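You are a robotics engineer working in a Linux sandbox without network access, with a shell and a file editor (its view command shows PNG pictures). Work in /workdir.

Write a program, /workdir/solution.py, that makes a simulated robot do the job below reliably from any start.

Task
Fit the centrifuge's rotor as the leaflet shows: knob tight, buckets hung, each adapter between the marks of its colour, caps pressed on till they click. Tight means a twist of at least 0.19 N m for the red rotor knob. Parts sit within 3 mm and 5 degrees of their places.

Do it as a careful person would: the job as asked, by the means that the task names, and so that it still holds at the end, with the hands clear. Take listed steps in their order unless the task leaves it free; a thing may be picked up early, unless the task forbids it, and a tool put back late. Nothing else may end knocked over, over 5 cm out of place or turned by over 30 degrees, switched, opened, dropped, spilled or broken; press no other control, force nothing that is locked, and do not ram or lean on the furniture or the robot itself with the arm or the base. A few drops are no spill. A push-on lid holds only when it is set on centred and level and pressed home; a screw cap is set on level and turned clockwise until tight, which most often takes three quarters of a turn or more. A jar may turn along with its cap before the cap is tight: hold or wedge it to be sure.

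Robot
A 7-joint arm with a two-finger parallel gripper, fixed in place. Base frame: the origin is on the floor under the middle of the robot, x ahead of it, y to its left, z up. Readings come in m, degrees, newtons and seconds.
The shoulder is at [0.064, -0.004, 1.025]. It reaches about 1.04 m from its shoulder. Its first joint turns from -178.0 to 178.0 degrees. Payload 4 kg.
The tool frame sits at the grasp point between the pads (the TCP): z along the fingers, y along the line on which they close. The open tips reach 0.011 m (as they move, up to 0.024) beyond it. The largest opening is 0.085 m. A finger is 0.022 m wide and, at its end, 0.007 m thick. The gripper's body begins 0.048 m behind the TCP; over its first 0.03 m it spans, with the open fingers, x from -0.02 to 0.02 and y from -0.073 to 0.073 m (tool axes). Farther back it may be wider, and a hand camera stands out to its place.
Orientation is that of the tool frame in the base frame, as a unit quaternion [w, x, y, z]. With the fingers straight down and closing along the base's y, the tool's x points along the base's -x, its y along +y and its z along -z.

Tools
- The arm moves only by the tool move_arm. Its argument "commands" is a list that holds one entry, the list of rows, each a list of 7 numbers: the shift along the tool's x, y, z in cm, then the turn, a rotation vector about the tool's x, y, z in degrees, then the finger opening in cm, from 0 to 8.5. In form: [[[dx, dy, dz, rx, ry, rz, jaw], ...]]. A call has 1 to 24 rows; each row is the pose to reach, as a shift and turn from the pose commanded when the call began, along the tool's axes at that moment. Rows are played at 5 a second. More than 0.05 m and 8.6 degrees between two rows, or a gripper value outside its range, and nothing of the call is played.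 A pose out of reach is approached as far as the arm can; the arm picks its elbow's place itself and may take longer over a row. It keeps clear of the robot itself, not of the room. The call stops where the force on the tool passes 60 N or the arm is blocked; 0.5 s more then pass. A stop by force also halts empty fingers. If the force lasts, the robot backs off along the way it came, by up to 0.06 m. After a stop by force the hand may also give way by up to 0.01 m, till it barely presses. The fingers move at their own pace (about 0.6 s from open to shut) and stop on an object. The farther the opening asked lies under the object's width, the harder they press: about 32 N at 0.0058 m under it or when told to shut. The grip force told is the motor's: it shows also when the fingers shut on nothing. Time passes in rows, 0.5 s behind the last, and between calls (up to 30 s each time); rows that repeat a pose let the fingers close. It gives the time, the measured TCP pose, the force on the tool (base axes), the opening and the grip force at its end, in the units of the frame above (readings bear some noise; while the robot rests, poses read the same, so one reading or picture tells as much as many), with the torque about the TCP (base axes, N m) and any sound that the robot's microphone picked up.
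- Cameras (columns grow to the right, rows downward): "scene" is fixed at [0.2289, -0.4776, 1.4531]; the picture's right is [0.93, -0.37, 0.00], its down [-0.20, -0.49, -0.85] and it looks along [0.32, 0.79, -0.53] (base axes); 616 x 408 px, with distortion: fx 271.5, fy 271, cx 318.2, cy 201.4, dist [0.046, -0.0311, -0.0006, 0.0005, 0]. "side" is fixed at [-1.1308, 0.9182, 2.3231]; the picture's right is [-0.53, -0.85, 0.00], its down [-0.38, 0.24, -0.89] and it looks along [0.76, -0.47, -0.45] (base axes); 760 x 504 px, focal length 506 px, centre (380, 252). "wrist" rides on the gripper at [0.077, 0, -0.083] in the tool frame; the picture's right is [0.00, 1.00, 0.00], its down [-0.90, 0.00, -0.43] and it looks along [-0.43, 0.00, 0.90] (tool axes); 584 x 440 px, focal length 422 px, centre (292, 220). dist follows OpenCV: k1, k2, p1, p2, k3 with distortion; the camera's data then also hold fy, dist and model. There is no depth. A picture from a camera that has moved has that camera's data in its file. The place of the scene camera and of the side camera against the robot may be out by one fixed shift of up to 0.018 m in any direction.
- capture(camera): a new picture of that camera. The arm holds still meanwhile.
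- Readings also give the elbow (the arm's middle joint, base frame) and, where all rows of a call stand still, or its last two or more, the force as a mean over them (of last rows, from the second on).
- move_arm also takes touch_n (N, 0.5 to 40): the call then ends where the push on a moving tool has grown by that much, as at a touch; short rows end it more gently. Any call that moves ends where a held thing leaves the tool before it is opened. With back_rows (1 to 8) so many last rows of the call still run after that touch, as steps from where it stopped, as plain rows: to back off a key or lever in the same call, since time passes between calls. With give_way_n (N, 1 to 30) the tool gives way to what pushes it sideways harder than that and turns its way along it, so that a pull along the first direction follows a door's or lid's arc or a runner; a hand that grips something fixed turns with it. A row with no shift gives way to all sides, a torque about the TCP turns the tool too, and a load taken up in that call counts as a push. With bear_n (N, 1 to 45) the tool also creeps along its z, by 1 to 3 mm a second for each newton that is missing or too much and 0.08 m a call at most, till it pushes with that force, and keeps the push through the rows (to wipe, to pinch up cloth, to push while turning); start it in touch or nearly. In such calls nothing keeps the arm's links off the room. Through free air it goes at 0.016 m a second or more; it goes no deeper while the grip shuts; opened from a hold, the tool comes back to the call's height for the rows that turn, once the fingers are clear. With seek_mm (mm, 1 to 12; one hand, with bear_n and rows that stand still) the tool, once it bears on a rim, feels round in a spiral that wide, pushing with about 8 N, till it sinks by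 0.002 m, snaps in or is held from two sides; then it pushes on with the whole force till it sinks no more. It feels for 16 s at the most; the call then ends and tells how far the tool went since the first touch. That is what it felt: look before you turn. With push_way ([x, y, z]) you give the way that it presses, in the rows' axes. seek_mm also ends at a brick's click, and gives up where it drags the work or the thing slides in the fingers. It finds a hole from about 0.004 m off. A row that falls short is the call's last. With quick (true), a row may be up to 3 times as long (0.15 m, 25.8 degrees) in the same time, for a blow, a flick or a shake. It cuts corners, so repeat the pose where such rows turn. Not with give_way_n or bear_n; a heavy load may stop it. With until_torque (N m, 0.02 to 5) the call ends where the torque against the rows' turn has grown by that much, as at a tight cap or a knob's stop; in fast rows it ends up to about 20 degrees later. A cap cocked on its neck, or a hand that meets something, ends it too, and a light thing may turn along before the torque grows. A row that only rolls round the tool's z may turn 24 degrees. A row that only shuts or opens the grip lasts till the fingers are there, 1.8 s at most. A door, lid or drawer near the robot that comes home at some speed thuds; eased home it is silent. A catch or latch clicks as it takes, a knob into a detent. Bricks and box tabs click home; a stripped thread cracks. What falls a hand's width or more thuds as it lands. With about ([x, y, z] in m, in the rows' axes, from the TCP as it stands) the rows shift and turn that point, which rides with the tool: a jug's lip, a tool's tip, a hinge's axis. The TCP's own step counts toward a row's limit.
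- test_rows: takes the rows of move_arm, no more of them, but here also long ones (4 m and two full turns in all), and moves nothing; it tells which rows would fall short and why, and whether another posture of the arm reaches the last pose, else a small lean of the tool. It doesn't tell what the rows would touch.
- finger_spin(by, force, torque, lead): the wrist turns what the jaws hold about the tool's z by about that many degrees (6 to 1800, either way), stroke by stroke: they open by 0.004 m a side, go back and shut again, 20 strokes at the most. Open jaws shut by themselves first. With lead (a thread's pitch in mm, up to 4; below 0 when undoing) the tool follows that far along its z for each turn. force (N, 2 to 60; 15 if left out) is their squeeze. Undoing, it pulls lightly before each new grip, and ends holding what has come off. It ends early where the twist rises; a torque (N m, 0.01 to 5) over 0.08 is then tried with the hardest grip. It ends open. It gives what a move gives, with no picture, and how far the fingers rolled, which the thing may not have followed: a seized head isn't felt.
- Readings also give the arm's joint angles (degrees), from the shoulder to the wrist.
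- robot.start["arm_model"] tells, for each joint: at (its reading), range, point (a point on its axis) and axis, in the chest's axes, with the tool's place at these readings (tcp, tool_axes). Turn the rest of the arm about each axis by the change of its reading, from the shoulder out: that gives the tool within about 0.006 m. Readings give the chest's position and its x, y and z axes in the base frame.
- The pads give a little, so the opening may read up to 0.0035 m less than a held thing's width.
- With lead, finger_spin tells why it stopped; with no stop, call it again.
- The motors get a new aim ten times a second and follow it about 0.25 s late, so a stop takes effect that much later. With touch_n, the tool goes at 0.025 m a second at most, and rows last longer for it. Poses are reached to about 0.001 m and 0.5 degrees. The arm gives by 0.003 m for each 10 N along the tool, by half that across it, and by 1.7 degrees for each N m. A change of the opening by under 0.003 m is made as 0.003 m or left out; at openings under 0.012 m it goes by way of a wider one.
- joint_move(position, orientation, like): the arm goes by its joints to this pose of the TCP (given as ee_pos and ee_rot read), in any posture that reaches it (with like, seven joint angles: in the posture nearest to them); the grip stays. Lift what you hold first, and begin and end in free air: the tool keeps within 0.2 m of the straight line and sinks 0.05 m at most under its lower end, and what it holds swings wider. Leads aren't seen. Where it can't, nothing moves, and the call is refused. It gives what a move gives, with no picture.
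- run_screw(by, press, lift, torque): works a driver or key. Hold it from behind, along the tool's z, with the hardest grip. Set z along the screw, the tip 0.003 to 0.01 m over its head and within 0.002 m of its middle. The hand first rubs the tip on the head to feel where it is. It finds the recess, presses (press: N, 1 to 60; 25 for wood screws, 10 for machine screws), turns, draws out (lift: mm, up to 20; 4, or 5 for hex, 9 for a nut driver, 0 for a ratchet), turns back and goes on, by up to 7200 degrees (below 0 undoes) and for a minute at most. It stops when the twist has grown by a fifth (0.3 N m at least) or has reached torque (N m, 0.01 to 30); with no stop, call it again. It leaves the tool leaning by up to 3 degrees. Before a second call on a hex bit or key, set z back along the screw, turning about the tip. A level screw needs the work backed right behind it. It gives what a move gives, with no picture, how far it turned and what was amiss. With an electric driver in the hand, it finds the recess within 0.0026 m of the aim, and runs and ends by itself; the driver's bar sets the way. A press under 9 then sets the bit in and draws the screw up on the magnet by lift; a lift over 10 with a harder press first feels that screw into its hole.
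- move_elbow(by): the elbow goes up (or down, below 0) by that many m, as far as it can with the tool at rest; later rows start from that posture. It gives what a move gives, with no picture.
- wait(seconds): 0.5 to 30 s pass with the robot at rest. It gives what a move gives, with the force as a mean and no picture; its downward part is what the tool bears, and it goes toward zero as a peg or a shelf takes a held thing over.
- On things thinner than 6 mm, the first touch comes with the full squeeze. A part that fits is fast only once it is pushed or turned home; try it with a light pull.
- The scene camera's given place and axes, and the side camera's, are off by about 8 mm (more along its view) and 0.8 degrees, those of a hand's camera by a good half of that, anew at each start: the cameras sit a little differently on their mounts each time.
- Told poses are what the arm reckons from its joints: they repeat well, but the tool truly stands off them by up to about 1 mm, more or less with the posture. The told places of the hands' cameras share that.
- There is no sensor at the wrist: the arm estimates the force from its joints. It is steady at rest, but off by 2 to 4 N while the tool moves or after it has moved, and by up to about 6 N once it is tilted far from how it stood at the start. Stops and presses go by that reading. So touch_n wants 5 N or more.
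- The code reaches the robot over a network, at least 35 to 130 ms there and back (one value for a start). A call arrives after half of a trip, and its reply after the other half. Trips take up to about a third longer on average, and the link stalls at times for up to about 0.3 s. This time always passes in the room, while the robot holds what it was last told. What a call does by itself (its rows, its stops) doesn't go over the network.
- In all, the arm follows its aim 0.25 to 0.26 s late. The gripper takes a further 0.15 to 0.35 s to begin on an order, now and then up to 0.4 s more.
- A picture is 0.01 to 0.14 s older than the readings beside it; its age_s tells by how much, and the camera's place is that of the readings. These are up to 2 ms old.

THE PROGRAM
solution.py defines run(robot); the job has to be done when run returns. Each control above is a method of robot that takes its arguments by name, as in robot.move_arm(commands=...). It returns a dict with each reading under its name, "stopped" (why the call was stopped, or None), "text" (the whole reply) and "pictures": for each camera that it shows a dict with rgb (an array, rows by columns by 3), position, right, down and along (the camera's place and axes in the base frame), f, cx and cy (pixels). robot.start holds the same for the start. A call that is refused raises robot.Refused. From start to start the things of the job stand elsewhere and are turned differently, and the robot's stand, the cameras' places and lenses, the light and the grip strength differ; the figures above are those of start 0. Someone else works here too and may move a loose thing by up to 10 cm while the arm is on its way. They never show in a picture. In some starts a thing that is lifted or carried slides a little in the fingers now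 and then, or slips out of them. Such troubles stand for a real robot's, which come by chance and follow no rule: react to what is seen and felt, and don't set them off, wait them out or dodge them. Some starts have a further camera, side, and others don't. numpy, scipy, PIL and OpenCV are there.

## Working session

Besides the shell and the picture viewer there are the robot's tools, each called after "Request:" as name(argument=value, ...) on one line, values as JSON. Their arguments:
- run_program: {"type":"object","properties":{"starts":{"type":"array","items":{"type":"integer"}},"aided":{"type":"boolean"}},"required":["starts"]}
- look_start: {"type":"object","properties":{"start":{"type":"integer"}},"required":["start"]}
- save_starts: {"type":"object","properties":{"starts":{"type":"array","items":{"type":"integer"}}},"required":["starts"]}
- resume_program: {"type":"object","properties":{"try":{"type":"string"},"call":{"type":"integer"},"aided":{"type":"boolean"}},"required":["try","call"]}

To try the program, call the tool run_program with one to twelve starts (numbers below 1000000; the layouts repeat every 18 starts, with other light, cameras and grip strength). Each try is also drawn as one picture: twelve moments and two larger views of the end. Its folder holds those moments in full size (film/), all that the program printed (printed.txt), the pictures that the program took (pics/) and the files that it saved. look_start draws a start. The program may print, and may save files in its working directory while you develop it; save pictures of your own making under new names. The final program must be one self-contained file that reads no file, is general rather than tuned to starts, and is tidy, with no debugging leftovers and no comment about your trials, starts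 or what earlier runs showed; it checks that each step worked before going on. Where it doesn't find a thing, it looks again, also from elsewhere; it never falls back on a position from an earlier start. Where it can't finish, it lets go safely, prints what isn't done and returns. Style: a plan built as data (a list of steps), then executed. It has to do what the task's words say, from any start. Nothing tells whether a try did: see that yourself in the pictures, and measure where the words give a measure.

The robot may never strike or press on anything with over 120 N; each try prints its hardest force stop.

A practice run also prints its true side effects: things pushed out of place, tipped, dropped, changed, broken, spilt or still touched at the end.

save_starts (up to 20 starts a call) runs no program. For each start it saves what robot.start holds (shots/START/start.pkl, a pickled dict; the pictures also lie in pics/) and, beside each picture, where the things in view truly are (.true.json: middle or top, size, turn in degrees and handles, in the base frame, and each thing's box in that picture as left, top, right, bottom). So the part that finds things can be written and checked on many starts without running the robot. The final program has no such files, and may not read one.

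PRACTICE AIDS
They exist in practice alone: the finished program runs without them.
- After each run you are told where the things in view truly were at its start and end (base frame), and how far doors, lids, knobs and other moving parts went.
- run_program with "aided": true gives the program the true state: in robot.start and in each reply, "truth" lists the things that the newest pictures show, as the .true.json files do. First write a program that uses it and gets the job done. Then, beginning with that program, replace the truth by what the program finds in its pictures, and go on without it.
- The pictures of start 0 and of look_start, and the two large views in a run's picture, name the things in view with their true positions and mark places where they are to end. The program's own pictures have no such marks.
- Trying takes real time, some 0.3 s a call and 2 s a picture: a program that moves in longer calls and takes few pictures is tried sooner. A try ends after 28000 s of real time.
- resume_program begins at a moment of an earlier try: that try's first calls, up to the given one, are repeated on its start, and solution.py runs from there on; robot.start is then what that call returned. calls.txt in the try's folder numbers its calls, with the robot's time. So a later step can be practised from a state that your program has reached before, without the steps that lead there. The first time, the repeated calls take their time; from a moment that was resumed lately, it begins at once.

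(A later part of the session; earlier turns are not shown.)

```bash
cd /workdir && cat src/30_vision.py src/40_centrifuge.py
```

```text
# ---------------------------------------------------------------- pictures and edge fitting

# colour: (weights of red, green and blue that bring it out, hue in degrees, hue tolerance, least saturation)
COLOURS = {
    "red": ((1.0, -1.2, 0.2), 352, 16, 0.45),
    "yellow": ((0.5, 0.5, -1.0), 53, 18, 0.42),
    "green": ((-0.8, 1.0, -0.2), 146, 20, 0.38),
    "blue": ((-1.0, 0.0, 1.0), 217, 16, 0.62),
}


@dataclass
class Edge:
    """Points of an edge and its direction at each; `shade` is stronger on the left of it."""
    points: np.ndarray
    along: np.ndarray
    shade: str
    faintest: float = 2.5       # the least step in the shade that counts as this edge


def told_pose(picture):
    axes = np.c_[picture["right"], picture["down"], picture["along"]]
    return pose_of(picture["position"], Rotation.from_matrix(axes).as_matrix())


class View:
    """One picture of the wrist camera, which is told to sit at `bracket` on the tool and is off that by `mount`."""

    def __init__(self, picture, opening, bracket, mount):
        self.rgb = cv2.GaussianBlur(np.asarray(picture["rgb"], np.float32), (0, 0), 0.7)
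        self.told = told_pose(picture)
        self.camera, self.tool = self.told @ mount, self.told @ inv(bracket)
        self.focal = picture["f"]
        self.centre = np.array([picture["cx"], picture["cy"]]) - 0.5
        light = self.rgb.mean(axis=2)
        self.shades = {"light": light, "dark": -light, "either": light}
        for colour, (weights, *_) in COLOURS.items():
            self.shades[colour] = self.rgb @ np.float32(weights)
        self.free, self.gap = np.zeros(self.rgb.shape[:2], np.uint8), None
        self.free[4:-4, 4:-4] = 1
        for box in finger_boxes(opening):
            self.cover(carry(self.tool, box_corners(*box)))

    def among(self, gap):
        """A copy that knows what hides what; `gap` gives the distance of points from the things around."""
        other = copy(self)
        other.free, other.gap = self.free.copy(), gap
        return other

    @property
    def eye(self):
        return self.camera[:3, 3]

    def project(self, points):
        local = within(self.camera, points)
        return local[..., :2] / np.maximum(local[..., 2:], 0.01) * self.focal + self.centre

    def on_level(self, pixels, height):
        """Where the rays through these pixels meet a level plane."""
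        flat = (np.asarray(pixels) - self.centre) / self.focal
        rays = np.concatenate([flat, np.ones_like(flat[..., :1])], axis=-1) @ self.camera[:3, :3].T
        return self.eye + rays * (height - self.eye[2]) / np.minimum(rays[..., 2:], -0.05)

    def cover(self, points, margin=2):
        """Leave out the part of the picture that a convex body hides."""
        hull = cv2.convexHull(np.round(self.project(points)).astype(np.int32))
        cv2.fillConvexPoly(self.free, hull, 0)
        cv2.polylines(self.free, [hull], True, 0, 2 * margin)

    def shows(self, points):
        shown = sample(self.free, self.project(points), cv2.INTER_NEAREST) > 0
        if self.gap and points.ndim == 2:
            shown &= in_sight(points, self.eye, self.gap)
        return shown

    def mask(self, colour):
        _, hue, tolerance, saturation = COLOURS[colour]
        h, s, v = cv2.split(cv2.cvtColor(self.rgb, cv2.COLOR_RGB2HSV))
        return ((abs(wrapped(h - hue)) < tolerance) & (s > saturation) & (s * v > 12)).astype(np.uint8)


def in_sight(points, eye, gap):
    """Which points have nothing between them and the eye."""
    rays = (eye - points) / norm(eye - points, axis=1, keepdims=True)
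    lengths = np.geomspace(0.032, norm(eye - points[0]) + 0.03, 48) - 0.03
    return gap(points + rays * lengths[:, None, None]).min(axis=0) > 0


def sample(image, pixels, method=cv2.INTER_LINEAR):
    grid = np.float32(pixels).reshape(-1, pixels.shape[-2], 2)
    return cv2.remap(image, grid, None, method).reshape(pixels.shape[:-1])


def match_edges(view, pose, edges, reach):
    """Seek the edges of a body at `pose` within `reach` pixels.

    For each edge point in view this gives the point, the pixels that it moves across its edge
    per metre along the base axes, and how far off the edge was seen (NaN if it was not).
    """
    steps = np.arange(-reach - 0.75, reach + 0.8, 0.25)
    rows = [np.zeros((0, 7))]
    for edge in edges:
        points = carry(pose, edge.points)
        shown = view.shows(points) if len(points) else []
        if not np.any(shown):
            continue
        points, along = points[shown], edge.along[shown] @ pose[:3, :3].T
        pixels = view.project(points)
        motion = (view.project(points[:, None] + 1e-5 * np.eye(3)) - pixels[:, None]) / 1e-5
        across = np.einsum("ni,nij->nj", along, motion)[:, ::-1] * [-1, 1]
        across /= norm(across, axis=1, keepdims=True) + 1e-12
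        profile = sample(view.shades[edge.shade], pixels[:, None] + across[:, None] * steps[:, None])
        drop = profile[:, :-4] - profile[:, 4:]
        if edge.shade == "either":
            drop = abs(drop)
        each, best = np.arange(len(points)), drop[:, 1:-1].argmax(axis=1) + 1
        before, peak, after = (drop[each, best + k] for k in (-1, 0, 1))
        offset = steps[best + 2] + 0.125 * (before - after) / np.minimum(before - 2 * peak + after, -1e-6)
        offset[(peak < edge.faintest) | (peak < before) | (peak < after)] = np.nan
        rows.append(np.c_[points, np.einsum("nij,nj->ni", motion, across), offset])
    rows = np.vstack(rows)
    return rows[:, :3], rows[:, 3:6], rows[:, 6]


def sensitivity(pose, points, gain):
    """Pixels of edge motion for each of the six ways of nudging `pose`."""
    return np.c_[gain @ pose[:3, :3], np.cross(points - pose[:3, 3], gain) @ pose[:3, :3]]


def robust_step(jacobian, offsets, so_far, spread, scale):
    """Least squares step that ignores stray edges and keeps the unknowns within about `spread`."""
    seen = np.isfinite(offsets)
    jacobian, offsets = jacobian[seen] * spread, offsets[seen]
    step, weights = np.zeros(len(spread)), np.ones(len(offsets))
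    for _ in range(6):
        weighted = jacobian.T * weights
        step = np.linalg.solve(weighted @ jacobian + np.eye(len(spread)), weighted @ offsets - so_far / spread)
        weights = 1 / (1 + ((offsets - jacobian @ step) / scale) ** 2)
    return step * spread


def leeway(millimetres, degrees):
    """How far a pose may be off, along and about its own three axes."""
    return np.r_[np.broadcast_to(millimetres, 3) / 1000, np.radians(np.broadcast_to(degrees, 3))] + 1e-7


def agreement(views, outline, pose):
    """The share of a body's edges that the views show where `pose` puts them."""
    shares = []
    for view in views:
        edges = outline(view, pose)
        offsets = match_edges(view, pose, edges, 2)[2]
        shares.append((np.sum(abs(offsets) < 1), max(len(offsets), 0.45 * sum(len(e.points) for e in edges))))
    return np.divide(*np.sum(shares, axis=0))


def evidence(views, outline, pose):
    """By how many the edge points that speak for a pose outnumber those that speak against it."""
    offsets = np.concatenate([match_edges(view, pose, outline(view, pose), 2)[2] for view in views])
    return np.sum(2 / (1 + np.nan_to_num(offsets, nan=3) ** 2) - 1)


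def fit_pose(views, outline, guess, spread, pivot=None, reaches=(6, 4, 2, 1.5)):
    """Fit the edges given by `outline(view, pose)` to the views; gives the pose and its agreement.

    `spread` is the leeway along and about the axes of `pivot`, by default the body's own frame.
    """
    pivot = guess if pivot is None else pivot
    total, pose = np.zeros(6), guess
    for reach in reaches:
        matches = [match_edges(view, pose, outline(view, pose), reach) for view in views]
        points, gain, offsets = (np.concatenate(column) for column in zip(*matches))
        total += robust_step(sensitivity(nudged(pivot, total), points, gain), offsets, total, spread, reach / 4)
        pose = nudged(pivot, total) @ inv(pivot) @ guess
    return pose, agreement(views, outline, pose)


def fit_mount(views, outline, guess):
    """From views of one fixed body, find how the camera truly sits on the hand, and the body's pose."""
    spread = np.concatenate([leeway(5, 0.6), leeway(20, (0, 0, 5))] + [leeway(0.3, 0.04)] * len(views))
    total = np.zeros(len(spread))
    for reach in (28, 20, 14, 10, 20, 14, 10, 7, 4, 2.5, 1.5, 1.5):
        pose, blocks, offsets = nudged(guess, total[6:12]), [], []
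        for index, view in enumerate(views):
            own = slice(12 + 6 * index, 18 + 6 * index)
            view.camera = nudged(view.told, total[:6] + total[own])
            points, gain, offset = match_edges(view, pose, outline(view, pose), reach)
            block = np.zeros((len(points), len(spread)))
            block[:, :6] = block[:, own] = -sensitivity(view.camera, points, gain)
            block[:, 6:12] = sensitivity(pose, points, gain)
            blocks.append(block)
            offsets.append(offset)
        total += robust_step(np.vstack(blocks), np.concatenate(offsets), total, spread, reach / 4)
    return nudged(np.eye(4), total[:6]), nudged(guess, total[6:12])


def plan_view(view, image, middle, half, cell):
    """The image redrawn from above on the level of `middle`; also where it is valid, and each cell's place."""
    ticks = np.arange(-half, half + cell / 2, cell)
    places = middle + np.stack([*np.meshgrid(ticks, ticks), np.zeros((len(ticks),) * 2)], axis=-1)
    pixels = view.project(places)
    return sample(image, pixels), np.float32(sample(view.free, pixels, cv2.INTER_NEAREST)), places


def stencil_mean(image, valid, stencil):
    """Mean of the image over a stencil laid around each cell; NaN where most of the stencil is out of view."""
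    total, count = (cv2.filter2D(layer, -1, np.float32(stencil / stencil.sum()), borderType=cv2.BORDER_CONSTANT)
                    for layer in (image * valid, valid))
    return np.where(count > 0.5, total / np.maximum(count, 0.5), np.nan)


def ring_mean(image, valid, inner, outer):
    ticks = np.arange(-int(outer), int(outer) + 1)
    radius = np.hypot(*np.meshgrid(ticks, ticks))
    return stencil_mean(image, valid, (radius >= inner) & (radius <= outer))


def peaks(score, places, least, apart, most):
    """The places of the highest scores, no two of them nearer than `apart`."""
    score = np.nan_to_num(score, nan=-np.inf)
    for _ in range(most):
        best = np.unravel_index(score.argmax(), score.shape)
        if score[best] < least:
            return
        yield places[best]
        score[norm(places - places[best], axis=-1) < apart] = -np.inf


# ---------------------------------------------------------------- the centrifuge
# Its frame lies on the bench under the spindle, with x towards the lid's hinge.

HOUSING_HALF, HOUSING_TOP = 0.135, 0.150
BOWL_RADIUS, BOWL_FLOOR = 0.120, 0.035
CONE_RADIUS, SHOULDER, KEY_TOP, STUD_TOP = 0.032, 0.092, 0.1045, 0.134
LID_OPEN, LID_LOW = 115, 10
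LID_BOX = ((-0.020, -0.137, 0.0), (0.005, 0.137, 0.275))
HANDLE_BAR, HANDLE_HALVES = np.array([-0.010, 0.0, 0.300]), np.array([0.008, 0.05, 0.010])
LEAFLET_LENGTH, LEAFLET_HALF, LEAFLET_SLOPE, EASEL_DEPTH = 0.297, 0.21, 60, 0.195
BENCH_HEIGHTS = np.arange(0.62, 0.87, 0.02)


def lid_pose(degrees):
    """The frame of the lid when it is open this far, with z from the hinge to the handle."""
    return shift(0.137, 0, 0.169) @ turn("y", degrees - 90)


def centrifuge_gap(points, lid):
    """Distance of points, given in its frame, from the centrifuge, its two anchors and its lid."""
    mirrored = np.stack([points[..., 0], abs(points[..., 1]), points[..., 2]], axis=-1)
    block = box_gap(points, (-HOUSING_HALF, -HOUSING_HALF, -1), (HOUSING_HALF, HOUSING_HALF, HOUSING_TOP))
    on_lid = within(lid_pose(lid), points)
    return np.min([np.maximum(block, -cylinder_gap(points, BOWL_RADIUS, BOWL_FLOOR, 1)),
                   cylinder_gap(points, CONE_RADIUS, 0, 0.05), cylinder_gap(points, 0.02, 0, SHOULDER),
                   box_gap(mirrored, (0.084, 0, -1), (0.118, 0.167, 0.03)),
                   box_gap(on_lid, *LID_BOX), box_gap(on_lid - HANDLE_BAR, -HANDLE_HALVES, HANDLE_HALVES)], axis=0)


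def leaflet_gap(points):
    """Distance of points, given in its frame, from the leaflet on its easel."""
    return np.maximum(box_gap(points, (0, -LEAFLET_HALF, -1), (EASEL_DEPTH, LEAFLET_HALF, 0.9 * LEAFLET_LENGTH)),
                      within(turn("y", -LEAFLET_SLOPE), points)[..., 2]) - 0.003


def housing_outline(view, pose):
    """The foot of the cone and those top edges of the housing that stand against the bench."""
    points, along = rectangle(UP * (HOUSING_TOP - 0.0022), HOUSING_HALF, HOUSING_HALF, 16)
    outward = np.cross(along, UP)
    keep = (outward @ within(pose, view.eye) < HOUSING_HALF - 0.01) & (outward[:, 0] < 0.5)
    return [Edge(*circle(CONE_RADIUS, BOWL_FLOOR), "dark"), Edge(points[keep], along[keep], "light")]


def spindle_outline(view, pose):
    """The housing together with the spindle's key and the tip of its stud."""
    return housing_outline(view, pose) + [Edge(*rectangle(UP * KEY_TOP, 0.006, 0.009), "light"),
                                          Edge(*circle(0.003, STUD_TOP, 16), "light")]


def find_centrifuge(views):
    """Find the black cone in its bowl, the white square around it and the side with the blue lid."""
    rim = rectangle(UP * HOUSING_TOP, HOUSING_HALF - 0.008, HOUSING_HALF - 0.008, 12)[0]
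    around = rectangle(UP * HOUSING_TOP, HOUSING_HALF + 0.008, HOUSING_HALF + 0.008, 12)[0]
    best, best_share = None, 0.55
    for view in views:
        light, level = view.shades["light"], BENCH_HEIGHTS.mean() + BOWL_FLOOR
        flat, valid, places = plan_view(view, light, view.on_level(view.centre, level), 0.2, 0.004)
        darkness = 1 - ring_mean(flat, valid, 0, 8) / (ring_mean(flat, valid, 10, 16) + 1)

        def contrast(pose):
            inside, outside = (sample(light, view.project(carry(pose, ring))) for ring in (rim, around))
            return np.sum(np.minimum(inside - outside, 60) * view.shows(carry(pose, around)))

        for place in peaks(darkness, places, 0.35, 0.06, 3):
            guesses = [pose_of(view.on_level(view.project(place), bench + BOWL_FLOOR) - UP * BOWL_FLOOR)
                       @ turn("z", yaw) for bench in BENCH_HEIGHTS for yaw in range(0, 90, 3)]
            guess = max(guesses, key=contrast)
            guess = max((guess @ turn("z", yaw) for yaw in (0, 90, 180, 270)), key=lambda g: lid_blue(views, g))
            pose, share = fit_pose([view], housing_outline, guess, leeway(20, (0, 0, 5)), reaches=(10, 7, 4, 2))
            pose, share = fit_pose([view], housing_outline, pose, leeway(5, 1))
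            if share > best_share:
                best, best_share = pose_of(pose[:3, 3]) @ turn("z", heading(pose[:3, 0])), share
    return best


def lid_blue(views, pose):
    """How much of the place where the lid would stand looks blue."""
    points = carry(pose @ lid_pose(LID_OPEN), list(product([-0.02], np.linspace(-0.1, 0.1, 9), (0.02, 0.04, 0.06))))
    count = 0
    for view in views:
        blue, light = (sample(view.shades[shade], view.project(points)) for shade in ("blue", "light"))
        count += np.sum((blue > 0.4 * light) & view.shows(points))
    return count


def leaflet_border(margin):
    """Points round the leaflet and the way along them; its frame lies in the middle of its lower edge."""
    face = shift(z=0.003) @ turn("y", -LEAFLET_SLOPE) @ shift(LEAFLET_LENGTH / 2)
    points, along = rectangle(np.zeros(3), LEAFLET_LENGTH / 2 + margin, LEAFLET_HALF + margin, 14, 0.95)
    return carry(face, points), along @ face[:3, :3].T


def find_leaflet(view, centrifuge):
    """The pose of the white sheet that stands behind the parts, or None."""
    paper, rings = view.rgb.min(axis=2), np.array([leaflet_border(margin)[0] for margin in (-0.008, 0.006)])
    places = carry(centrifuge, list(product(np.arange(0.1, 0.45, 0.006), np.arange(0.15, 0.6, 0.008), [0])))
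    best, best_score = None, 2.5
    for yaw in range(-40, 41, 2):
        axes = (centrifuge @ turn("z", yaw))[:3, :3]
        points = (rings @ axes.T)[:, None] + places[:, None]
        inside, outside = sample(paper, view.project(points))
        scores = np.sum(np.clip(inside / (outside + 5) - 1, -0.3, 0.3) * view.shows(points).all(axis=0), axis=1)
        if scores.max() > best_score:
            best, best_score = pose_of(places[scores.argmax()], axes), scores.max()
    LOG("   leaflet", best_score)
    if best is None:
        return None
    return fit_pose([view], lambda *_: [Edge(*leaflet_border(0), "light")], best, leeway((8, 8, 0), (0, 0, 2)))[0]
```

```bash
cd /workdir && cat src/50_parts.py src/60_scene.py
```

```text
# ---------------------------------------------------------------- the parts
# A part's frame lies in the middle of its foot, with z along its axis.

@dataclass(frozen=True)
class Shape:
    colour: str
    profile: tuple      # (radius, height) of the circles that bound it
    mouth: tuple        # (radius, height) of its opening
    tips_at: float      # the height down to which the finger tips take it

    @property
    def radius(self):
        return max(radius for radius, _ in self.profile)

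    @property
    def height(self):
        return self.profile[-1][1]


ADAPTER_PROFILE = ((0.0169, 0.0), (0.0184, 0.0015), (0.0184, 0.086))
SHAPES = {
    "rotor": Shape(None, ((0.018, 0.0), (0.018, 0.030)), (0.0046, 0.030), 0.018),
    "knob": Shape("red", ((0.0085, 0.0), (0.009, 0.0069), (0.0159, 0.007), (0.0159, 0.020)), (0.00415, 0.020), 0.004),
    "bucket": Shape(None, ((0.020, 0.0), (0.022, 0.002), (0.022, 0.076)), (0.0192, 0.0742), 0.061),
    "blue adapter": Shape("blue", ADAPTER_PROFILE, (0.0145, 0.0855), 0.074),
    "yellow adapter": Shape("yellow", ADAPTER_PROFILE, (0.0085, 0.0855), 0.074),
    "cap": Shape("green", ((0.0254, 0.0), (0.0255, 0.024), (0.0235, 0.026)), (0.0222, 0.0015), 0.004),
}
FLANGE_RADIUS, FLANGE_TOP, FLANGE_FLAT = 0.025, 0.069, 360 / 16
PIN_RADIUS, PIN_HEIGHT, PIN_END = 0.003, 0.052, 0.031
ARM_INNER, ARM_OUTER, ARM_END, ARM_TOP = 0.0235, 0.0315, 0.075, 0.016
NOTCH_RADIUS, NOTCH_FLOOR = 0.062, 0.007
MARK_MIDDLE, MARK_HALVES = (0.0435, 0.0275), (0.00955, 0.00355)
LEAST_AGREEMENT = {"rotor": 0.7, "knob": 0.72, "bucket": 0.5, "blue adapter": 0.7, "yellow adapter": 0.7, "cap": 0.6}
SEAT_COLOURS = ("yellow", "blue", "yellow", "blue")


def silhouette(view, pose, profile, shade, count=64):
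    """The outer contour of a round body as this view shows it, apart from where that is hollow."""
    points = np.vstack([circle(radius, height, 60)[0] for radius, height in profile])
    pixels = view.project(carry(pose, points))
    hull = cv2.convexHull(np.float32(pixels), clockwise=True, returnPoints=False).ravel()
    hull = np.r_[hull, hull[0]]
    length = np.r_[0, np.cumsum(norm(np.diff(pixels[hull], axis=0), axis=1))]
    here, ahead = (np.stack([np.interp((np.arange(count) + lead) / count * length[-1], length, column)
                             for column in points[hull].T], axis=1) for lead in (0, 0.1))
    on_body = norm(here[:, :2], axis=1) < np.interp(here[:, 2], *np.transpose(profile)[::-1]) + 0.0005
    along = (ahead - here)[on_body]
    return Edge(here[on_body], along / (norm(along, axis=1, keepdims=True) + 1e-12), shade)


def mark_poses():
    """Colour and pose, in the rotor's frame, of the eight marks."""
    return [(colour, turn("z", 90 * seat) @ shift(MARK_MIDDLE[0], side * MARK_MIDDLE[1], ARM_TOP))
            for seat, colour in enumerate(SEAT_COLOURS) for side in (1, -1)]


@lru_cache
def rotor_edges():
    points, along = rectangle(np.zeros(3), *MARK_HALVES, 4)
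    edges = [Edge(*circle(*SHAPES["rotor"].mouth, 24), "dark")]
    for shade in ("yellow", "blue"):
        marks = [mark for colour, mark in mark_poses() if colour == shade]
        edges.append(Edge(np.vstack([carry(mark, points) for mark in marks]),
                          np.vstack([along @ mark[:3, :3].T for mark in marks]), shade))
    return edges


def behind(points, eye, radius, height):
    """Which points are hidden from the eye by a disc on the z axis."""
    share = (height - points[..., 2:]) / (eye[2] - points[..., 2:] + 1e-12)
    return (share[..., 0] > 0) & (norm((points + (eye - points) * share)[..., :2], axis=-1) < radius)


def bucket_outline(view, pose):
    """The ends, the contour and the flange of a bucket, as far as they stand out from where the view is taken."""
    shape, eye = SHAPES["bucket"], within(pose, view.eye)
    ray = eye - UP * shape.mouth[1]
    close, steepness = norm(ray) < 0.14, ray[2] / norm(ray)
    edges = [Edge(*circle(*shape.mouth, 64), "dark")] if steepness > (0.1 if close else 0.4) else []
    if steepness < -0.7 and pose[2, 2] < -0.7 and not close:
        edges.append(Edge(*circle(shape.radius - 0.0005, 0.0015, 64), "dark", 9))
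    elif steepness < -0.4 and eye[2] < -0.02 and norm(eye) < 0.2:
        edges.append(Edge(*circle(*shape.profile[0], 32), "either"))
    if steepness > 0.88 and not close:
        return edges + [Edge(*circle(FLANGE_RADIUS, FLANGE_TOP - 0.001), "light")]
    contour = silhouette(view, pose, shape.profile, "either", 40)
    if steepness > 0.88:
        plain = ~behind(contour.points, eye, FLANGE_RADIUS + 0.002, FLANGE_TOP)
        contour.points, contour.along = contour.points[plain], contour.along[plain]
    elif steepness < 0.4 if close else abs(pose[2, 2]) < 0.5:
        points, along = circle(FLANGE_RADIUS, FLANGE_TOP - 0.0025 * (steepness < 0), 96)
        facing = points[:, :2] @ eye[:2] > 0.4 * FLANGE_RADIUS * norm(eye[:2])
        edges.append(Edge(points[facing], along[facing], "either", 9))
    return edges + [contour]


def outline_of(kind):
    """The function that lists the edges which a part of this kind shows."""
    shape = SHAPES[kind]

    def coloured_outline(view, pose):
        edges = [silhouette(view, pose, shape.profile, shape.colour)]
        side = np.sign(shape.mouth[1] - shape.height / 2)
        ray = within(pose, view.eye) - UP * shape.mouth[1]
        if side * ray[2] > 0.4 * norm(ray):
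            points, along = circle(*shape.mouth, 24)
            edges.append(Edge(points, -side * along, shape.colour))
        return edges

    return {"rotor": lambda *_: rotor_edges(), "bucket": bucket_outline}.get(kind, coloured_outline)


@dataclass(eq=False)
class Part:
    kind: str
    pose: np.ndarray
    sure: bool = True       # false until a part that has turned up somewhere new was looked at closely

    @property
    def middle(self):
        return carry(self.pose, UP * SHAPES[self.kind].height / 2)

    @property
    def skin(self):
        return carry(self.pose, skin_of(self.kind))

    def gap(self, points):
        """Distance of points from this part."""
        shape, local = SHAPES[self.kind], within(self.pose, points)
        gaps = [cylinder_gap(local, shape.radius, 0, shape.height)]
        if self.kind == "rotor":
            folded = np.concatenate([np.sort(abs(local[..., :2])), local[..., 2:]], axis=-1)
            gaps += [box_gap(folded, (ARM_INNER, -1, 0), (ARM_OUTER, ARM_END, ARM_TOP)),
                     box_gap(folded, (-1, -1, 0), (ARM_OUTER, ARM_OUTER, ARM_TOP))]
        elif self.kind == "bucket":
            gaps += [cylinder_gap(local, FLANGE_RADIUS, FLANGE_TOP - 0.0025, FLANGE_TOP),
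                     cylinder_gap((local - UP * PIN_HEIGHT)[..., [0, 2, 1]], PIN_RADIUS, -PIN_END, PIN_END)]
        return np.min(gaps, axis=0)


@lru_cache
def skin_of(kind):
    """Points spread over a part's surface."""
    shape = SHAPES[kind]
    points = [circle(shape.radius, height, 20)[0] for height in np.linspace(0, shape.height, 6)]
    if kind == "rotor":
        arm = box_skin((-ARM_END, ARM_INNER, 0), (ARM_END, ARM_OUTER, ARM_TOP), 0.016)
        points += [carry(turn("z", 90 * seat), arm) for seat in range(4)]
    elif kind == "bucket":
        points += [circle(FLANGE_RADIUS, FLANGE_TOP, 20)[0], [(0, y, PIN_HEIGHT) for y in (PIN_END, -PIN_END)]]
    return np.vstack(points)


def resting(kind, stance):
    """The part's pose over the point of a level surface that lies under its middle."""
    lean = {"upright": 0, "lying": 87.5 if kind == "bucket" else 90, "inverted": 180}[stance]
    pose = turn("y", lean) @ shift(z=-SHAPES[kind].height / 2)
    return raised(pose, -carry(pose, skin_of(kind))[:, 2].min())


def settle(views, kind, guess):
    """Fit a part that rests on a level surface; gives its pose and the agreement."""
    middle = Part(kind, guess).middle
    can_turn = kind == "rotor" or abs(guess[2, 2]) < 0.9
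    pose, share = fit_pose(views, outline_of(kind), guess, leeway((4, 4, 0.8), (0, 0, 6 * can_turn)), pose_of(middle))
    pose = raised(pose, (guess - pose)[2, 3])
    if kind == "bucket" and not can_turn:
        turned, contrast = pin_direction(views, pose)
        return (turned, share) if contrast > 0.33 else (pose, share - 0.15)
    if kind == "cap" and not can_turn and (hollowness(views, pose) - 0.4) * pose[2, 2] > 0:
        return pose @ shift(z=SHAPES[kind].height) @ turn("x", 180), share
    return pose, share


def hollowness(views, pose):
    """By what share a standing cap's upper face is darker than its edge, as it is mouth up; NaN if it is hidden."""
    top = Part("cap", pose).middle + 0.012 * UP
    rings, shares = np.array([top + circle(radius, 0)[0] for radius in (0.017, 0.023)]), []
    for view in views:
        inner, outer = sample(view.shades["light"], view.project(rings))
        shares += list((1 - inner / (outer + 1))[view.shows(rings[0]) & view.shows(rings[1])])
    return np.median(shares) if len(shares) > 15 else np.nan


def propped_fits(views, part):
    """Fits of a part that may lean on something, to views from two sides."""
    outline, fits = outline_of(part.kind), []
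    for lean, yaw in product((25, 60, 90, 120, 155), range(0, 360, 45)):
        middle = pose_of(part.middle) @ turn("z", yaw) @ turn("y", lean) @ turn("z", heading(part.pose[:3, 0]) - yaw)
        guess = middle @ shift(z=-SHAPES[part.kind].height / 2)
        fits.append(fit_pose(views, outline, guess, leeway(10, 15), middle, (16, 12, 8, 5, 3, 2, 1.5)))
    return fits


def pin_direction(views, pose):
    """Turn a bucket's pose about its axis onto its bright pins; also gives how clearly they show."""
    yaws = np.arange(0.0, 360.0, 1.0)
    strips = [[(x, y, PIN_HEIGHT) for x in xs for y in (0.024, 0.026, 0.028, 0.030)]
              for xs in ((-0.002, 0, 0.002), (-0.006, -0.005, -0.004), (0.004, 0.005, 0.006))]
    local = np.einsum("aij,snj->sani", Rotation.from_euler("z", yaws[:, None], degrees=True).as_matrix(), strips)
    total, count = np.zeros(len(yaws)), np.zeros(len(yaws))
    for view in views:
        eye, points = within(pose, view.eye), carry(pose, local)
        shown = view.shows(points)
        for radius, height in ((FLANGE_RADIUS, FLANGE_TOP - 0.002), *SHAPES["bucket"].profile[1:]):
            shown &= ~behind(local, eye, radius + 0.001, height)
        pin, left, right = sample(view.shades["light"], view.project(points))
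        total += np.sum((np.tanh((pin - left) / 25) + np.tanh((pin - right) / 25)) / 2 * shown.all(axis=0), axis=1)
        count += np.sum(shown.all(axis=0), axis=1)
    score = total.reshape(2, -1).sum(axis=0) / (count.reshape(2, -1).sum(axis=0) + 3)
    near = score.argmax() + np.arange(-10, 11)
    weights = np.maximum(score[near % 180] - 0.6 * score.max(), 1e-9)
    return pose @ turn("z", wrapped(np.average(near, weights=weights), 180)), score.max()


def colour_guesses(view, kind, level):
    """Poses in which a coloured part on this level would best fill the largest patch of its colour."""
    shape = SHAPES[kind]
    mask = view.mask(shape.colour) & view.free
    scale = view.focal / (view.eye[2] - level)
    stances = [resting(kind, "upright"), resting(kind, "inverted")]
    stances += [turn("z", yaw) @ resting(kind, "lying") for yaw in range(0, 360, 10)]
    _, labels, stats, _ = cv2.connectedComponentsWithStats(mask)
    area = stats[labels, cv2.CC_STAT_AREA] / (scale ** 2 * 2 * shape.radius * shape.height)
    mask[(area < 0.2) | (area > 12)] = 0
    signed = np.float32(view.free) * (2.0 * np.float32(mask) - 1)
    thickness = cv2.distanceTransform(cv2.morphologyEx(mask, cv2.MORPH_CLOSE, np.ones((9, 9))), cv2.DIST_L2, 5)
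    half = int(scale * (shape.height + 2 * shape.radius))
    for _ in range(6):
        _, thickest, _, seed = cv2.minMaxLoc(thickness)
        if thickest < 0.005 * scale:
            return
        around = cv2.getRectSubPix(signed, (2 * half + 1,) * 2, seed)
        guesses = []
        for stance in stances:
            middle = Part(kind, stance).middle
            pose = pose_of(view.on_level(seed, level + middle[2]) - middle) @ stance
            hull = cv2.convexHull(np.int32(np.round(view.project(Part(kind, pose).skin) - seed + half)))
            stencil = cv2.fillConvexPoly(np.zeros_like(around), hull, 1.0)
            _, overlap, _, best = cv2.minMaxLoc(cv2.filter2D(around, -1, stencil, borderType=cv2.BORDER_CONSTANT))
            place = view.on_level(np.add(seed, best) - half, level + middle[2]) - middle
            guesses.append((overlap, pose_of(place) @ stance))
        guesses = guesses[:2] + sorted(guesses[2:], key=lambda guess: -guess[0])[:3]
        yield [pose for _, pose in guesses]
        filled = view.project(Part(kind, max(guesses, key=lambda guess: guess[0])[1]).skin)
        cv2.fillConvexPoly(thickness, cv2.convexHull(np.int32(filled)), 0)
        cv2.circle(thickness, seed, int(thickest) + 2, 0, -1)


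def rotor_guesses(view, level):
    """Poses in which the rotor's marks would fall on patches of their colours."""
    masks = {colour: view.mask(colour) & view.free for colour in ("yellow", "blue")}
    scale = view.focal / (view.eye[2] - level)
    guesses = []
    for colour, mask in masks.items():
        for contour in cv2.findContours(mask, cv2.RETR_EXTERNAL, cv2.CHAIN_APPROX_NONE)[0]:
            if not 30e-6 < cv2.contourArea(contour) / scale ** 2 < 250e-6:
                continue
            patch = view.on_level(contour[:, 0], level + ARM_TOP)
            yaw = heading(np.linalg.svd(patch - patch.mean(axis=0))[2][0])
            guesses += [pose_of(patch.mean(axis=0)) @ turn("z", yaw + off) @ inv(mark)
                        for own, mark in mark_poses()[:4] if own == colour for off in (0, 180, -5, 5, 175, 185)]

    def hits(pose):
        return sum(sample(masks[colour], view.project((pose @ mark)[None, :3, 3]))[0] for colour, mark in mark_poses())

    yield [pose for pose in sorted(guesses, key=hits)[-3:] if hits(pose) >= 4]


def bucket_guesses(view, level):
    """Places where a standing bucket's bright rim or bottom shows, then those where a lying one's side does."""
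    top, rest = SHAPES["bucket"].mouth[1], resting("bucket", "lying")
    reach, white = min(0.3, view.eye[2] - level - top), view.rgb.min(axis=2)
    light, valid, places = plan_view(view, white, view.on_level(view.centre, level + top), reach, 0.001)
    ring, inside, outside = (ring_mean(light, valid, *radii) for radii in ((19.5, 22), (15, 18), (28, 32)))
    for place in peaks(1 - np.maximum(inside, outside) / (ring + 10), places, 0.25, 0.04, 6):
        yield [pose_of(place - UP * top)]
    plain = (inside > 0.95 * ring) & (view.gap(places) > 0.015)
    for place in peaks((1 - outside / (inside + 1)) * plain, places, 0.25, 0.04, 3):
        yield [pose_of(place - UP * top) @ resting("bucket", "inverted")]
    light, valid, places = plan_view(view, white, view.on_level(view.centre, level + FLANGE_RADIUS), reach, 0.002)
    millimetres, yaws, scores = np.arange(-52, 53, 2), range(0, 180, 10), []
    for yaw in yaws:
        spots = (millimetres + 1j * millimetres[:, None]) * np.exp(-1j * np.radians(yaw))
        beyond = np.maximum(abs(spots.real) - 38, abs(spots.imag) - 21)
        inside = stencil_mean(light, valid, abs(beyond + 6) < 4)
        outside = [stencil_mean(light, valid, (abs(beyond - 5) < 4) & (side * spots.imag > 0)) for side in (1, -1)]
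        scores.append(np.nan_to_num(1 - np.maximum(*outside) / (inside + 1)))
    for place in peaks(np.max(scores, axis=0) * (view.gap(places) > 0.015), places, 0.2, 0.05, 5):
        yaw = yaws[np.array(scores)[:, np.all(places == place, axis=-1)].argmax()]
        yield [pose_of(place - UP * FLANGE_RADIUS) @ turn("z", yaw + flip) @ rest for flip in (0, 180)]


def find_parts(view, kind, level):
    """Parts of one kind that rest on this level, in plain view."""
    if SHAPES[kind].colour:
        groups = colour_guesses(view, kind, level)
    else:
        groups = (rotor_guesses if kind == "rotor" else bucket_guesses)(view, level)
    for guesses in groups:
        fits = [settle([view], kind, guess) for guess in guesses]
        if fits:
            pose, share = max(fits, key=lambda fit: evidence([view], outline_of(kind), fit[0]) + 3 * fit[0][2, 2])
            yield Part(kind, pose, sure=False), share


# ---------------------------------------------------------------- what stands where

ROOMY, TIGHT = 0.012, 0.002
BENCH_FRONT = 0.2           # how far the bench reaches in front of the spindle


class Scene:
    """The centrifuge, the leaflet, the parts fitted so far and the loose parts."""

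    def __init__(self, centrifuge, kinds):
        self.centrifuge, self.bench = centrifuge, centrifuge[2, 3]
        self.lid, self.leaflet = LID_OPEN, None
        self.wanted = Counter(kinds)
        self.loose, self.fitted = [], {}
        self.clear_spots = []       # places of the bench where parts can be put down
        self.phantoms = []          # places where something only looked like a part
        self.vain_searches = 0

    @property
    def lenient(self):
        """Every other vain search is followed by one that takes a closer look at poorer likenesses too."""
        return self.vain_searches % 2 == 1

    def missing(self):
        return self.wanted - Counter(part.kind for part in self.loose)

    def edgewards(self, part):
        """How much nearer than the spindle a part is to the bench's front edge."""
        return max(0.0, -within(self.centrifuge, part.middle)[0])

    def gap(self, points, ignore=None):
        """Room around points. Room towards the bench and the fitted parts, which are well known, counts more."""
        gaps = [centrifuge_gap(within(self.centrifuge, points), self.lid), 5 * (points[..., 2] - self.bench - 0.001)]
        if self.leaflet is not None:
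            gaps.append(leaflet_gap(within(self.leaflet, points)))
        low, high = points.reshape(-1, 3).min(axis=0), points.reshape(-1, 3).max(axis=0)
        for parts, worth in ((self.loose, 1), (self.fitted.values(), 4)):
            gaps += [worth * part.gap(points) for part in parts
                     if part is not ignore and box_gap(part.middle, low, high) < 0.1]
        return np.min(gaps, axis=0)

    def sight(self, view, part=None):
        """The view, knowing what may hide this part."""
        return view.among(lambda points: self.gap(points, part))

    def notice(self, view):
        """Bring the loose parts up to date with a picture: confirm, strike off, then search for the rest."""
        seen, hidden = [], []
        for part in self.loose:
            sight = self.sight(view, part)
            shown = sight.shows(part.skin).mean()
            pose, share = settle([sight], part.kind, part.pose) if shown > 0.5 else (None, 0)
            if share > LEAST_AGREEMENT[part.kind] - 0.1:
                part.pose = pose if shown > 0.7 else part.pose
                seen.append(part)
            elif shown < 0.7:
                hidden.append(part)
        self.loose = seen
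        for kind in self.missing() if view.eye[2] > self.bench + 0.15 and view.camera[2, 2] < -0.7 else ():
            sight = self.sight(view)
            for part in seen:
                if part.kind == kind:
                    sight.cover(part.skin)
            least = LEAST_AGREEMENT[kind] - 0.25 * self.lenient
            finds = find_parts(sight, kind, self.bench)
            for part, share in sorted(finds, key=lambda find: (tilt(find[0].pose) > 135, -find[1])):
                if (share > least and sight.shows(part.skin).mean() > 0.7 and self.edgewards(part) < BENCH_FRONT
                        and all(norm((part.middle - phantom)[:2]) > 0.025 for phantom in self.phantoms)):
                    self.loose.append(part)
        self.loose += [part for part in hidden if self.missing()[part.kind]
                       and all(norm(part.middle - other.middle) > 0.03 for other in self.loose)]
```

```bash
cd /workdir && cat src/70_planner.py src/90_plan.py
```

```text
# ---------------------------------------------------------------- choosing grasps and routes

LINK_RADIUS = 0.048
PAD_DEPTH = 0.008           # from the finger tips back to where the pads meet a part's axis
RELEASE = 0.008             # how much the fingers open to let go
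CARRY_HEIGHT = HOUSING_TOP + 0.022
HANDY_REACH = 0.56
LONGEST_SWING = 140
LEANS = range(-40, 41, 10)
ALL_LEANS = (-2, 2, *range(-180, 180, 5))
SAGS = (0, -3, 3)           # by how much a part may turn in the fingers as it is taken
HANDY = 20                  # the merit of a place from which a lying part can be stood up


@dataclass
class Grasp:
    part: Part
    tool: np.ndarray        # the tool's pose as it grips
    top: np.ndarray         # the pose from which it comes, and to which it lifts
    opening: float          # the opening on the way down
    merit: float

    def lifted(self, height):
        return between(self.tool, self.top, height / (self.top - self.tool)[2, 3])

    def way(self):
        return [between(self.tool, self.top, share) for share in np.linspace(0, 1, 13)]


@dataclass
class Goal:
    pose: np.ndarray        # where the part is to end
    way_in: float           # how far above that it starts to engage
    slack: float = 0.0      # how far above that it may be let go
    merit: float = 0.0
    seat: int = None


def can_grip(up):
    """Given the vertical in the tool's axes: do the fingers point down and close level, with the camera held up?"""
    return (up[..., 2] < -0.45) & (abs(up[..., 1]) < 0.1) & (up[..., 0] > -0.66)


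def grip_width(kind):
    return 2 * (FLANGE_RADIUS if kind == "bucket" else SHAPES[kind].radius)


def grip_on(kind, yaw, lean):
    """The tool's pose in a part's frame when it grips across the part, leaning about the closing line."""
    shape, slant = SHAPES[kind], np.radians(lean)
    height = shape.tips_at + 0.011 * abs(np.sin(slant)) + PAD_DEPTH * abs(np.cos(slant))
    if abs(lean) > (115 if kind == "bucket" else 90):
        height = shape.height - height
    return (turn("z", yaw) @ shift(z=height) @ turn("y", lean + 180)
            @ shift(z=PAD_DEPTH - tip_reach(grip_width(kind))))


def off_flats(part, tool):
    """By how many degrees a grip misses the flats of a bucket's flange, so that it may roll in the fingers."""
    closing = heading(tool[:3, 1] @ part.pose[:3, :3])
    return abs(closing % FLANGE_FLAT - FLANGE_FLAT / 2) if part.kind == "bucket" else 0.0


class Planner:
    def __init__(self, kinematics, scene):
        self.kinematics, self.scene = kinematics, scene
        self.refused = []

    def supposing(self, **changes):
        """A planner for the scene as it would be after these changes."""
        other = copy(self)
        other.scene = copy(self.scene)
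        vars(other.scene).update(changes)
        return other

    def room(self, tools, points, ignore=None):
        """For each tool pose, the least room around points that ride with the tool."""
        tools = np.asarray(tools)
        return self.scene.gap(points @ tools[:, :3, :3].transpose(0, 2, 1) + tools[:, None, :3, 3], ignore).min(axis=1)

    def reaches(self, tool):
        if any(distance(tool, other) < 0.03 and angle(tool, other) < 15 for other in self.refused):
            return False
        joints = self.kinematics.posture(tool)
        return joints is not None and self.scene.gap(self.kinematics.links(joints)).min() > LINK_RADIUS + ROOMY

    def reaches_along(self, tools):
        """Whether the arm gets from the first of these poses to the last without unwinding a joint."""
        ends = tools[0], tools[-1]
        return all(map(self.reaches, ends)) and abs(np.subtract(*map(self.kinematics.posture, ends))).max() < 180

    def twist(self, tool):
        """How far the hand is rolled from having its camera on the side away from the robot."""
        return abs(wrapped(heading(tool[:3, 1]) + 90 - self.kinematics.bearing(tool[:3, 3])))

    def merit(self, tool, room):
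        return 1000 * min(room, ROOMY) - 0.12 * (180 - tilt(tool)) - (self.twist(tool) / 70) ** 2

    def hover(self, pose):
        """How far above this pose a part is carried."""
        return self.scene.bench + CARRY_HEIGHT - pose[2, 3]

    def approaches(self, part, tools, openings):
        """Those of the tool poses at a part to which the hand can come from above the housing, best first."""
        tools = [tool for tool in tools if self.kinematics.stretch(tool) < FULL_STRETCH]
        choices = [(self.merit(tool, room) - 4 * rank - 0.15 * off_flats(part, tool), tool, opening)
                   for rank, opening in enumerate(openings) if tools
                   for tool, room in zip(tools, self.room(tools, hand_skin(opening), part)) if room > TIGHT]
        rise = max(0.04, self.scene.bench + CARRY_HEIGHT - part.skin[:, 2].min())
        for merit, tool, opening in sorted(choices, key=lambda choice: -choice[0]):
            for away in (UP, tool[:3, 2] / tool[2, 2]) if self.reaches(tool) else ():
                grasp = Grasp(part, tool, self.kinematics.eased(shift(*rise * away) @ tool), opening, merit)
                way = grasp.way()
                rooms = self.room(way, hand_skin(opening), part)
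                if rooms.min() > min(rooms[0], ROOMY) - 0.001 and self.reaches(way[6]) and self.reaches_along(way):
                    yield grasp

    def grasps(self, part, goals, leans):
        """The grasps that can reach a part, lift it freely and hold it as one of the goals asks, best first."""
        ups = np.array([goal.pose[2, :3] for goal in goals])
        yaws = np.arange(0, 360, FLANGE_FLAT / 4 if part.kind == "bucket" else 10)
        grips = [grip_on(part.kind, yaw, lean) for yaw in yaws for lean in leans]
        tools = [part.pose @ grip for grip in grips
                 if can_grip((part.pose @ grip)[2, :3]) and can_grip(ups @ grip[:3, :3]).any()]
        openings = [grip_width(part.kind) + spare for spare in (0.016, 0.008)]
        for grasp in self.approaches(part, tools, openings):
            if (part.gap(carry(grasp.tool, hand_skin(grasp.opening))).min() > 0.001
                    and self.room(grasp.way()[2:], within(grasp.tool, part.skin), part).min() > -0.001):
                yield grasp

    def best_goal(self, kind, in_hand, goals, ignore=None, least=TIGHT):
        """Of the places that would do for a held part, the handiest one that has room, or None."""
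        to_tool, hand = inv(in_hand), hand_skin(grip_width(kind) + RELEASE)
        tools = [raised(goal.pose, goal.slack) @ to_tool for goal in goals]
        choices = [(self.merit(tool, ROOMY) + goal.merit, goal, tool)
                   for goal, tool in zip(goals, tools) if can_grip(tool[2, :3])]
        best, highest = None, -np.inf
        for hope, goal, tool in sorted(choices, key=lambda choice: -choice[0]):
            if hope <= highest:
                break
            room = self.room([tool], hand, ignore)[0]
            merit = self.merit(tool, room) + goal.merit
            way = [raised(tool, height) for height in np.linspace(0, self.hover(goal.pose), 5)]
            if (room > least and merit > highest and self.reaches_along(way)
                    and self.room(way, hand, ignore).min() > least):
                best, highest = goal, merit
        return best

    def bench_places(self, part, stance):
        """Poses in which a part can be put on a roomy spot of the bench, near it and off fallen parts by preference."""
        spots, rest = np.array(self.scene.clear_spots), resting(part.kind, stance)
        ahead, left, _ = within(self.scene.centrifuge, spots).T
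        rooms = np.min([self.scene.gap(spots + height * UP, part) for height in (0.02, 0.2)], axis=0)
        merits = 200 * np.minimum(rooms, 0.1) - 50 * abs(ahead)
        roomy = rooms > 0.01 + norm(Part(part.kind, rest).skin[:, :2], axis=1).max()
        fallen = [other for other in self.scene.loose if other is not part and tilt(other.pose) > 20]
        goals, yaws = [], range(0, 360, 10 if stance == "upright" else 20)
        for side in (left > 0, left < 0):
            for rank, spot in enumerate(peaks(np.where(roomy & side, merits, np.nan), spots, -100, 0.04, 4)):
                merit = -rank - 12 * norm(spot - part.middle) - 10 * any(other.gap(spot) < 0.12 for other in fallen)
                goals += [Goal(pose_of(spot) @ turn("z", yaw) @ rest, 0.005, merit=merit) for yaw in yaws]
        return goals

    def lying_places(self, part):
        """Poses in which a part can be laid on the bench, by preference so that the next grasp can stand it up."""
        kind, standing, goals = part.kind, self.bench_places(part, "upright"), []
        grips = [grip_on(kind, 180 * (lean > 0), lean) for lean in (-35, 50, 55)]
        grips = [grip for grip in grips if self.serves(grip, part, standing, SAGS)]
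        without = self.supposing(loose=[other for other in self.scene.loose if other is not part])
        for goal in self.bench_places(part, "lying"):
            handy = any(without.approaches(Part(kind, goal.pose), [goal.pose @ grip for grip in grips],
                                           [grip_width(kind) + 2 * RELEASE]))
            goals += [replace(goal, pose=goal.pose @ turn("z", roll), merit=goal.merit + HANDY * handy)
                      for roll in range(0, 360, 10) if handy or tilt(part.pose) > 135]
        return goals

    def places_aside(self, part):
        """Lists of places on the bench for a part: standing, then lying, then on its head."""
        yield self.bench_places(part, "upright")
        yield self.lying_places(part)
        yield self.bench_places(part, "inverted")

    def regrip(self, part):
        """The best grasp for standing a part on a roomy spot, or else for laying it down there handily; or None."""
        for goals in filter(None, islice(self.places_aside(part), 2 if tilt(part.pose) > 20 else 1)):
            for sags in (SAGS, (0,)):
                if grasp := self.transfer(part, goals, ALL_LEANS, sags):
                    return grasp
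        return None

    def serves(self, grip, part, goals, sags):
        """Whether a part in this grip can go to one of the goals, also if it turns in the fingers by these angles."""
        return all(self.best_goal(part.kind, turn("y", sag) @ inv(grip), goals, part) for sag in sags)

    def transfer(self, part, goals, leans=LEANS, sags=(0,)):
        """The best grasp that can take a part to one of the goals, or None."""
        tried = []
        for grasp in self.grasps(part, goals, leans):
            if any(grasp.tool is tool for tool in tried):
                continue
            if self.serves(inv(part.pose) @ grasp.tool, part, goals, sags):
                return grasp
            tried.append(grasp.tool)
            if len(tried) > 30:
                break
        return None

    def inward(self, grasp):
        """The height and the shift by which a gripped part comes in from the bench's edge before it is lifted."""
        ahead = self.scene.centrifuge[:3, 0]
        short = min(0.14, self.scene.edgewards(grasp.part))
        points = np.vstack([hand_skin(grip_width(grasp.part.kind)), within(grasp.tool, grasp.part.skin)])
        for length, height, swerve in product(np.arange(short, 0.035, -0.03), (0.012, 0.04), (0, 20, -20, 40, -40)):
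            slide = shift(*length * turn("z", swerve)[:3, :3] @ ahead)
            corners = [grasp.lifted(height), slide @ grasp.lifted(height), slide @ grasp.top]
            way = [between(a, b, share) for a, b in zip(corners, corners[1:]) for share in np.linspace(0, 1, 10)]
            if self.room(way, points, grasp.part).min() > 0.005 and all(map(self.reaches, corners)):
                return height, slide
        return 0.006, np.eye(4)

    def drag(self, part):
        """How the shut fingers can come down on a low part, and the motion that draws it into the open; or None."""
        top, tools = np.r_[part.middle[:2], part.skin[:, 2].max()], []
        for side, lean, yaw in product(range(0, 360, 10), (0, 15, 30, 40, 50), range(0, 360, 15)):
            axes = (turn("z", side) @ turn("y", 180 + lean) @ turn("z", yaw))[:3, :3]
            corner = np.r_[-np.sign(axes[2, :2].round(3)) * (0.011, 0.007), tip_reach(0)]
            tools.append(pose_of(top - axes @ corner, axes))
        touches, pulls = list(islice(self.approaches(part, tools, [0.0]), 30)), circle(0.05, 0, 24)[0]
        openness = self.room([shift(*pull) for pull in pulls], np.linspace(top, top + 0.4 * UP, 20), part)
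        openness -= 0.25 * abs(norm((top + pulls - self.kinematics.shoulder)[:, :2], axis=1) - HANDY_REACH)
        skin = part.skin + 0.003 * UP
        pulls = [pull for pull in pulls[np.argsort(-openness)]
                 if self.room([shift(*share * pull) for share in (0.3, 0.6, 1)], skin, part).min() > 0]
        for pull, touch, swivel in product(pulls[:6], touches, (0, 12, -12)):
            slide = shift(*top + pull) @ turn("z", swivel) @ shift(*-top)
            drawn = [between(touch.tool, slide @ touch.tool, 0.5)] + [slide @ tool for tool in touch.way()]
            if (self.kinematics.stretch(drawn[1]) < EASY_STRETCH and all(map(self.reaches, drawn[1::6]))
                    and self.room(drawn, hand_skin(0.0), part).min() > 2 * TIGHT):
                return touch, slide
        return None

    def route(self, start, end, points):
        """Postures by which the arm gets from one posture to another with room for the points, or None."""
        def room(joints):
            tool = self.kinematics.forward(joints)[0]
            return min(self.room([tool], points)[0], self.scene.gap(self.kinematics.links(joints)).min() - LINK_RADIUS)

        def free(a, b):
            return all(room(joints) > needed
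                       for joints in np.linspace(a, b, int(abs((b - a) * [3, 3, 3, 3, 2, 2, 1]).max() / 4) + 3))

        def detours(joints):
            folded = np.r_[joints[0], 5, 0, 85, 0, 90, joints[6]]
            stops = [joints + share * (folded - joints) + swing * np.eye(7)[0]
                     for share, swing in product((0, 0.15, 0.3, 0.6, 1), (0, 8, -8))]
            return [stop for stop in stops if free(joints, stop)]

        needed = min(ROOMY, room(start), room(end)) - 0.002
        ways = [[start, end]]
        if not free(start, end):
            ways = [[start, *stops, end] for stops in product(detours(start), detours(end))]
        for way in sorted(ways, key=lambda way: norm(np.diff(way, axis=0), axis=1).sum()):
            if len(way) == 2 or free(way[1], way[2]):
                swings = [np.linspace(a, b, int(np.ceil(abs(b - a).max() / LONGEST_SWING)) + 1)[1:]
                          for a, b in zip(way, way[1:])]
                return list(np.vstack(swings)) or [end]
        return None



# ---------------------------------------------------------------- the plan

@dataclass(frozen=True)
class Step:
    title: str
    action: callable        # a method of Job; it gives true once the step is seen to be done
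    arguments: tuple = ()
    attempts: int = 3
    vital: bool = True      # whether the later steps build on it


def fitting(title, kind, vital=True):
    return Step(title, Job.fit, (kind,), attempts=14, vital=vital)


PLAN = [
    Step("find the centrifuge", Job.locate),
    Step("find the parts", Job.survey),
    fitting("set the rotor on the spindle", "rotor"),
    fitting("set the knob on the stud", "knob"),
    Step("tighten the knob", Job.tighten),
    *[fitting(f"hang bucket {number}", "bucket") for number in (1, 2, 3, 4)],
    *[fitting(f"put {colour} adapter {number} between the {colour} marks", f"{colour} adapter")
      for colour in ("blue", "yellow") for number in (1, 2)],
    *[fitting(f"set cap {number} on", "cap", vital=False) for number in (1, 2, 3, 4)],
    *[Step(f"press cap {seat + 1} till it clicks", Job.press, (seat,), vital=False) for seat in range(4)],
    Step("check that every part sits in its place", Job.check),
]
LAST_STEP = Step("take the hand clear", Job.withdraw)


def carry_out(job, step):
    for _ in range(step.attempts):
        try:
            job.regroup()
            LOG("STEP", step.title)
            if step.action(job, *step.arguments):
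                return True
        except Impasse as trouble:
            print(f"{step.title}: {trouble}")
            break
        except Exception as trouble:    # whatever it was, the next attempt begins with an empty hand and a fresh look
            print(f"{step.title}: {trouble}")
            job.in_doubt = True
    return False


def run(robot):
    job = Job(robot, [step.arguments[0] for step in PLAN if step.action is Job.fit])
    undone = []
    for step in PLAN:
        if any(earlier.vital for earlier in undone) or not carry_out(job, step):
            undone.append(step)
    job.in_doubt = False
    if not carry_out(job, LAST_STEP):
        undone.append(LAST_STEP)
    print("Not done: " + "; ".join(step.title for step in undone) if undone else "The rotor is fitted.")
```

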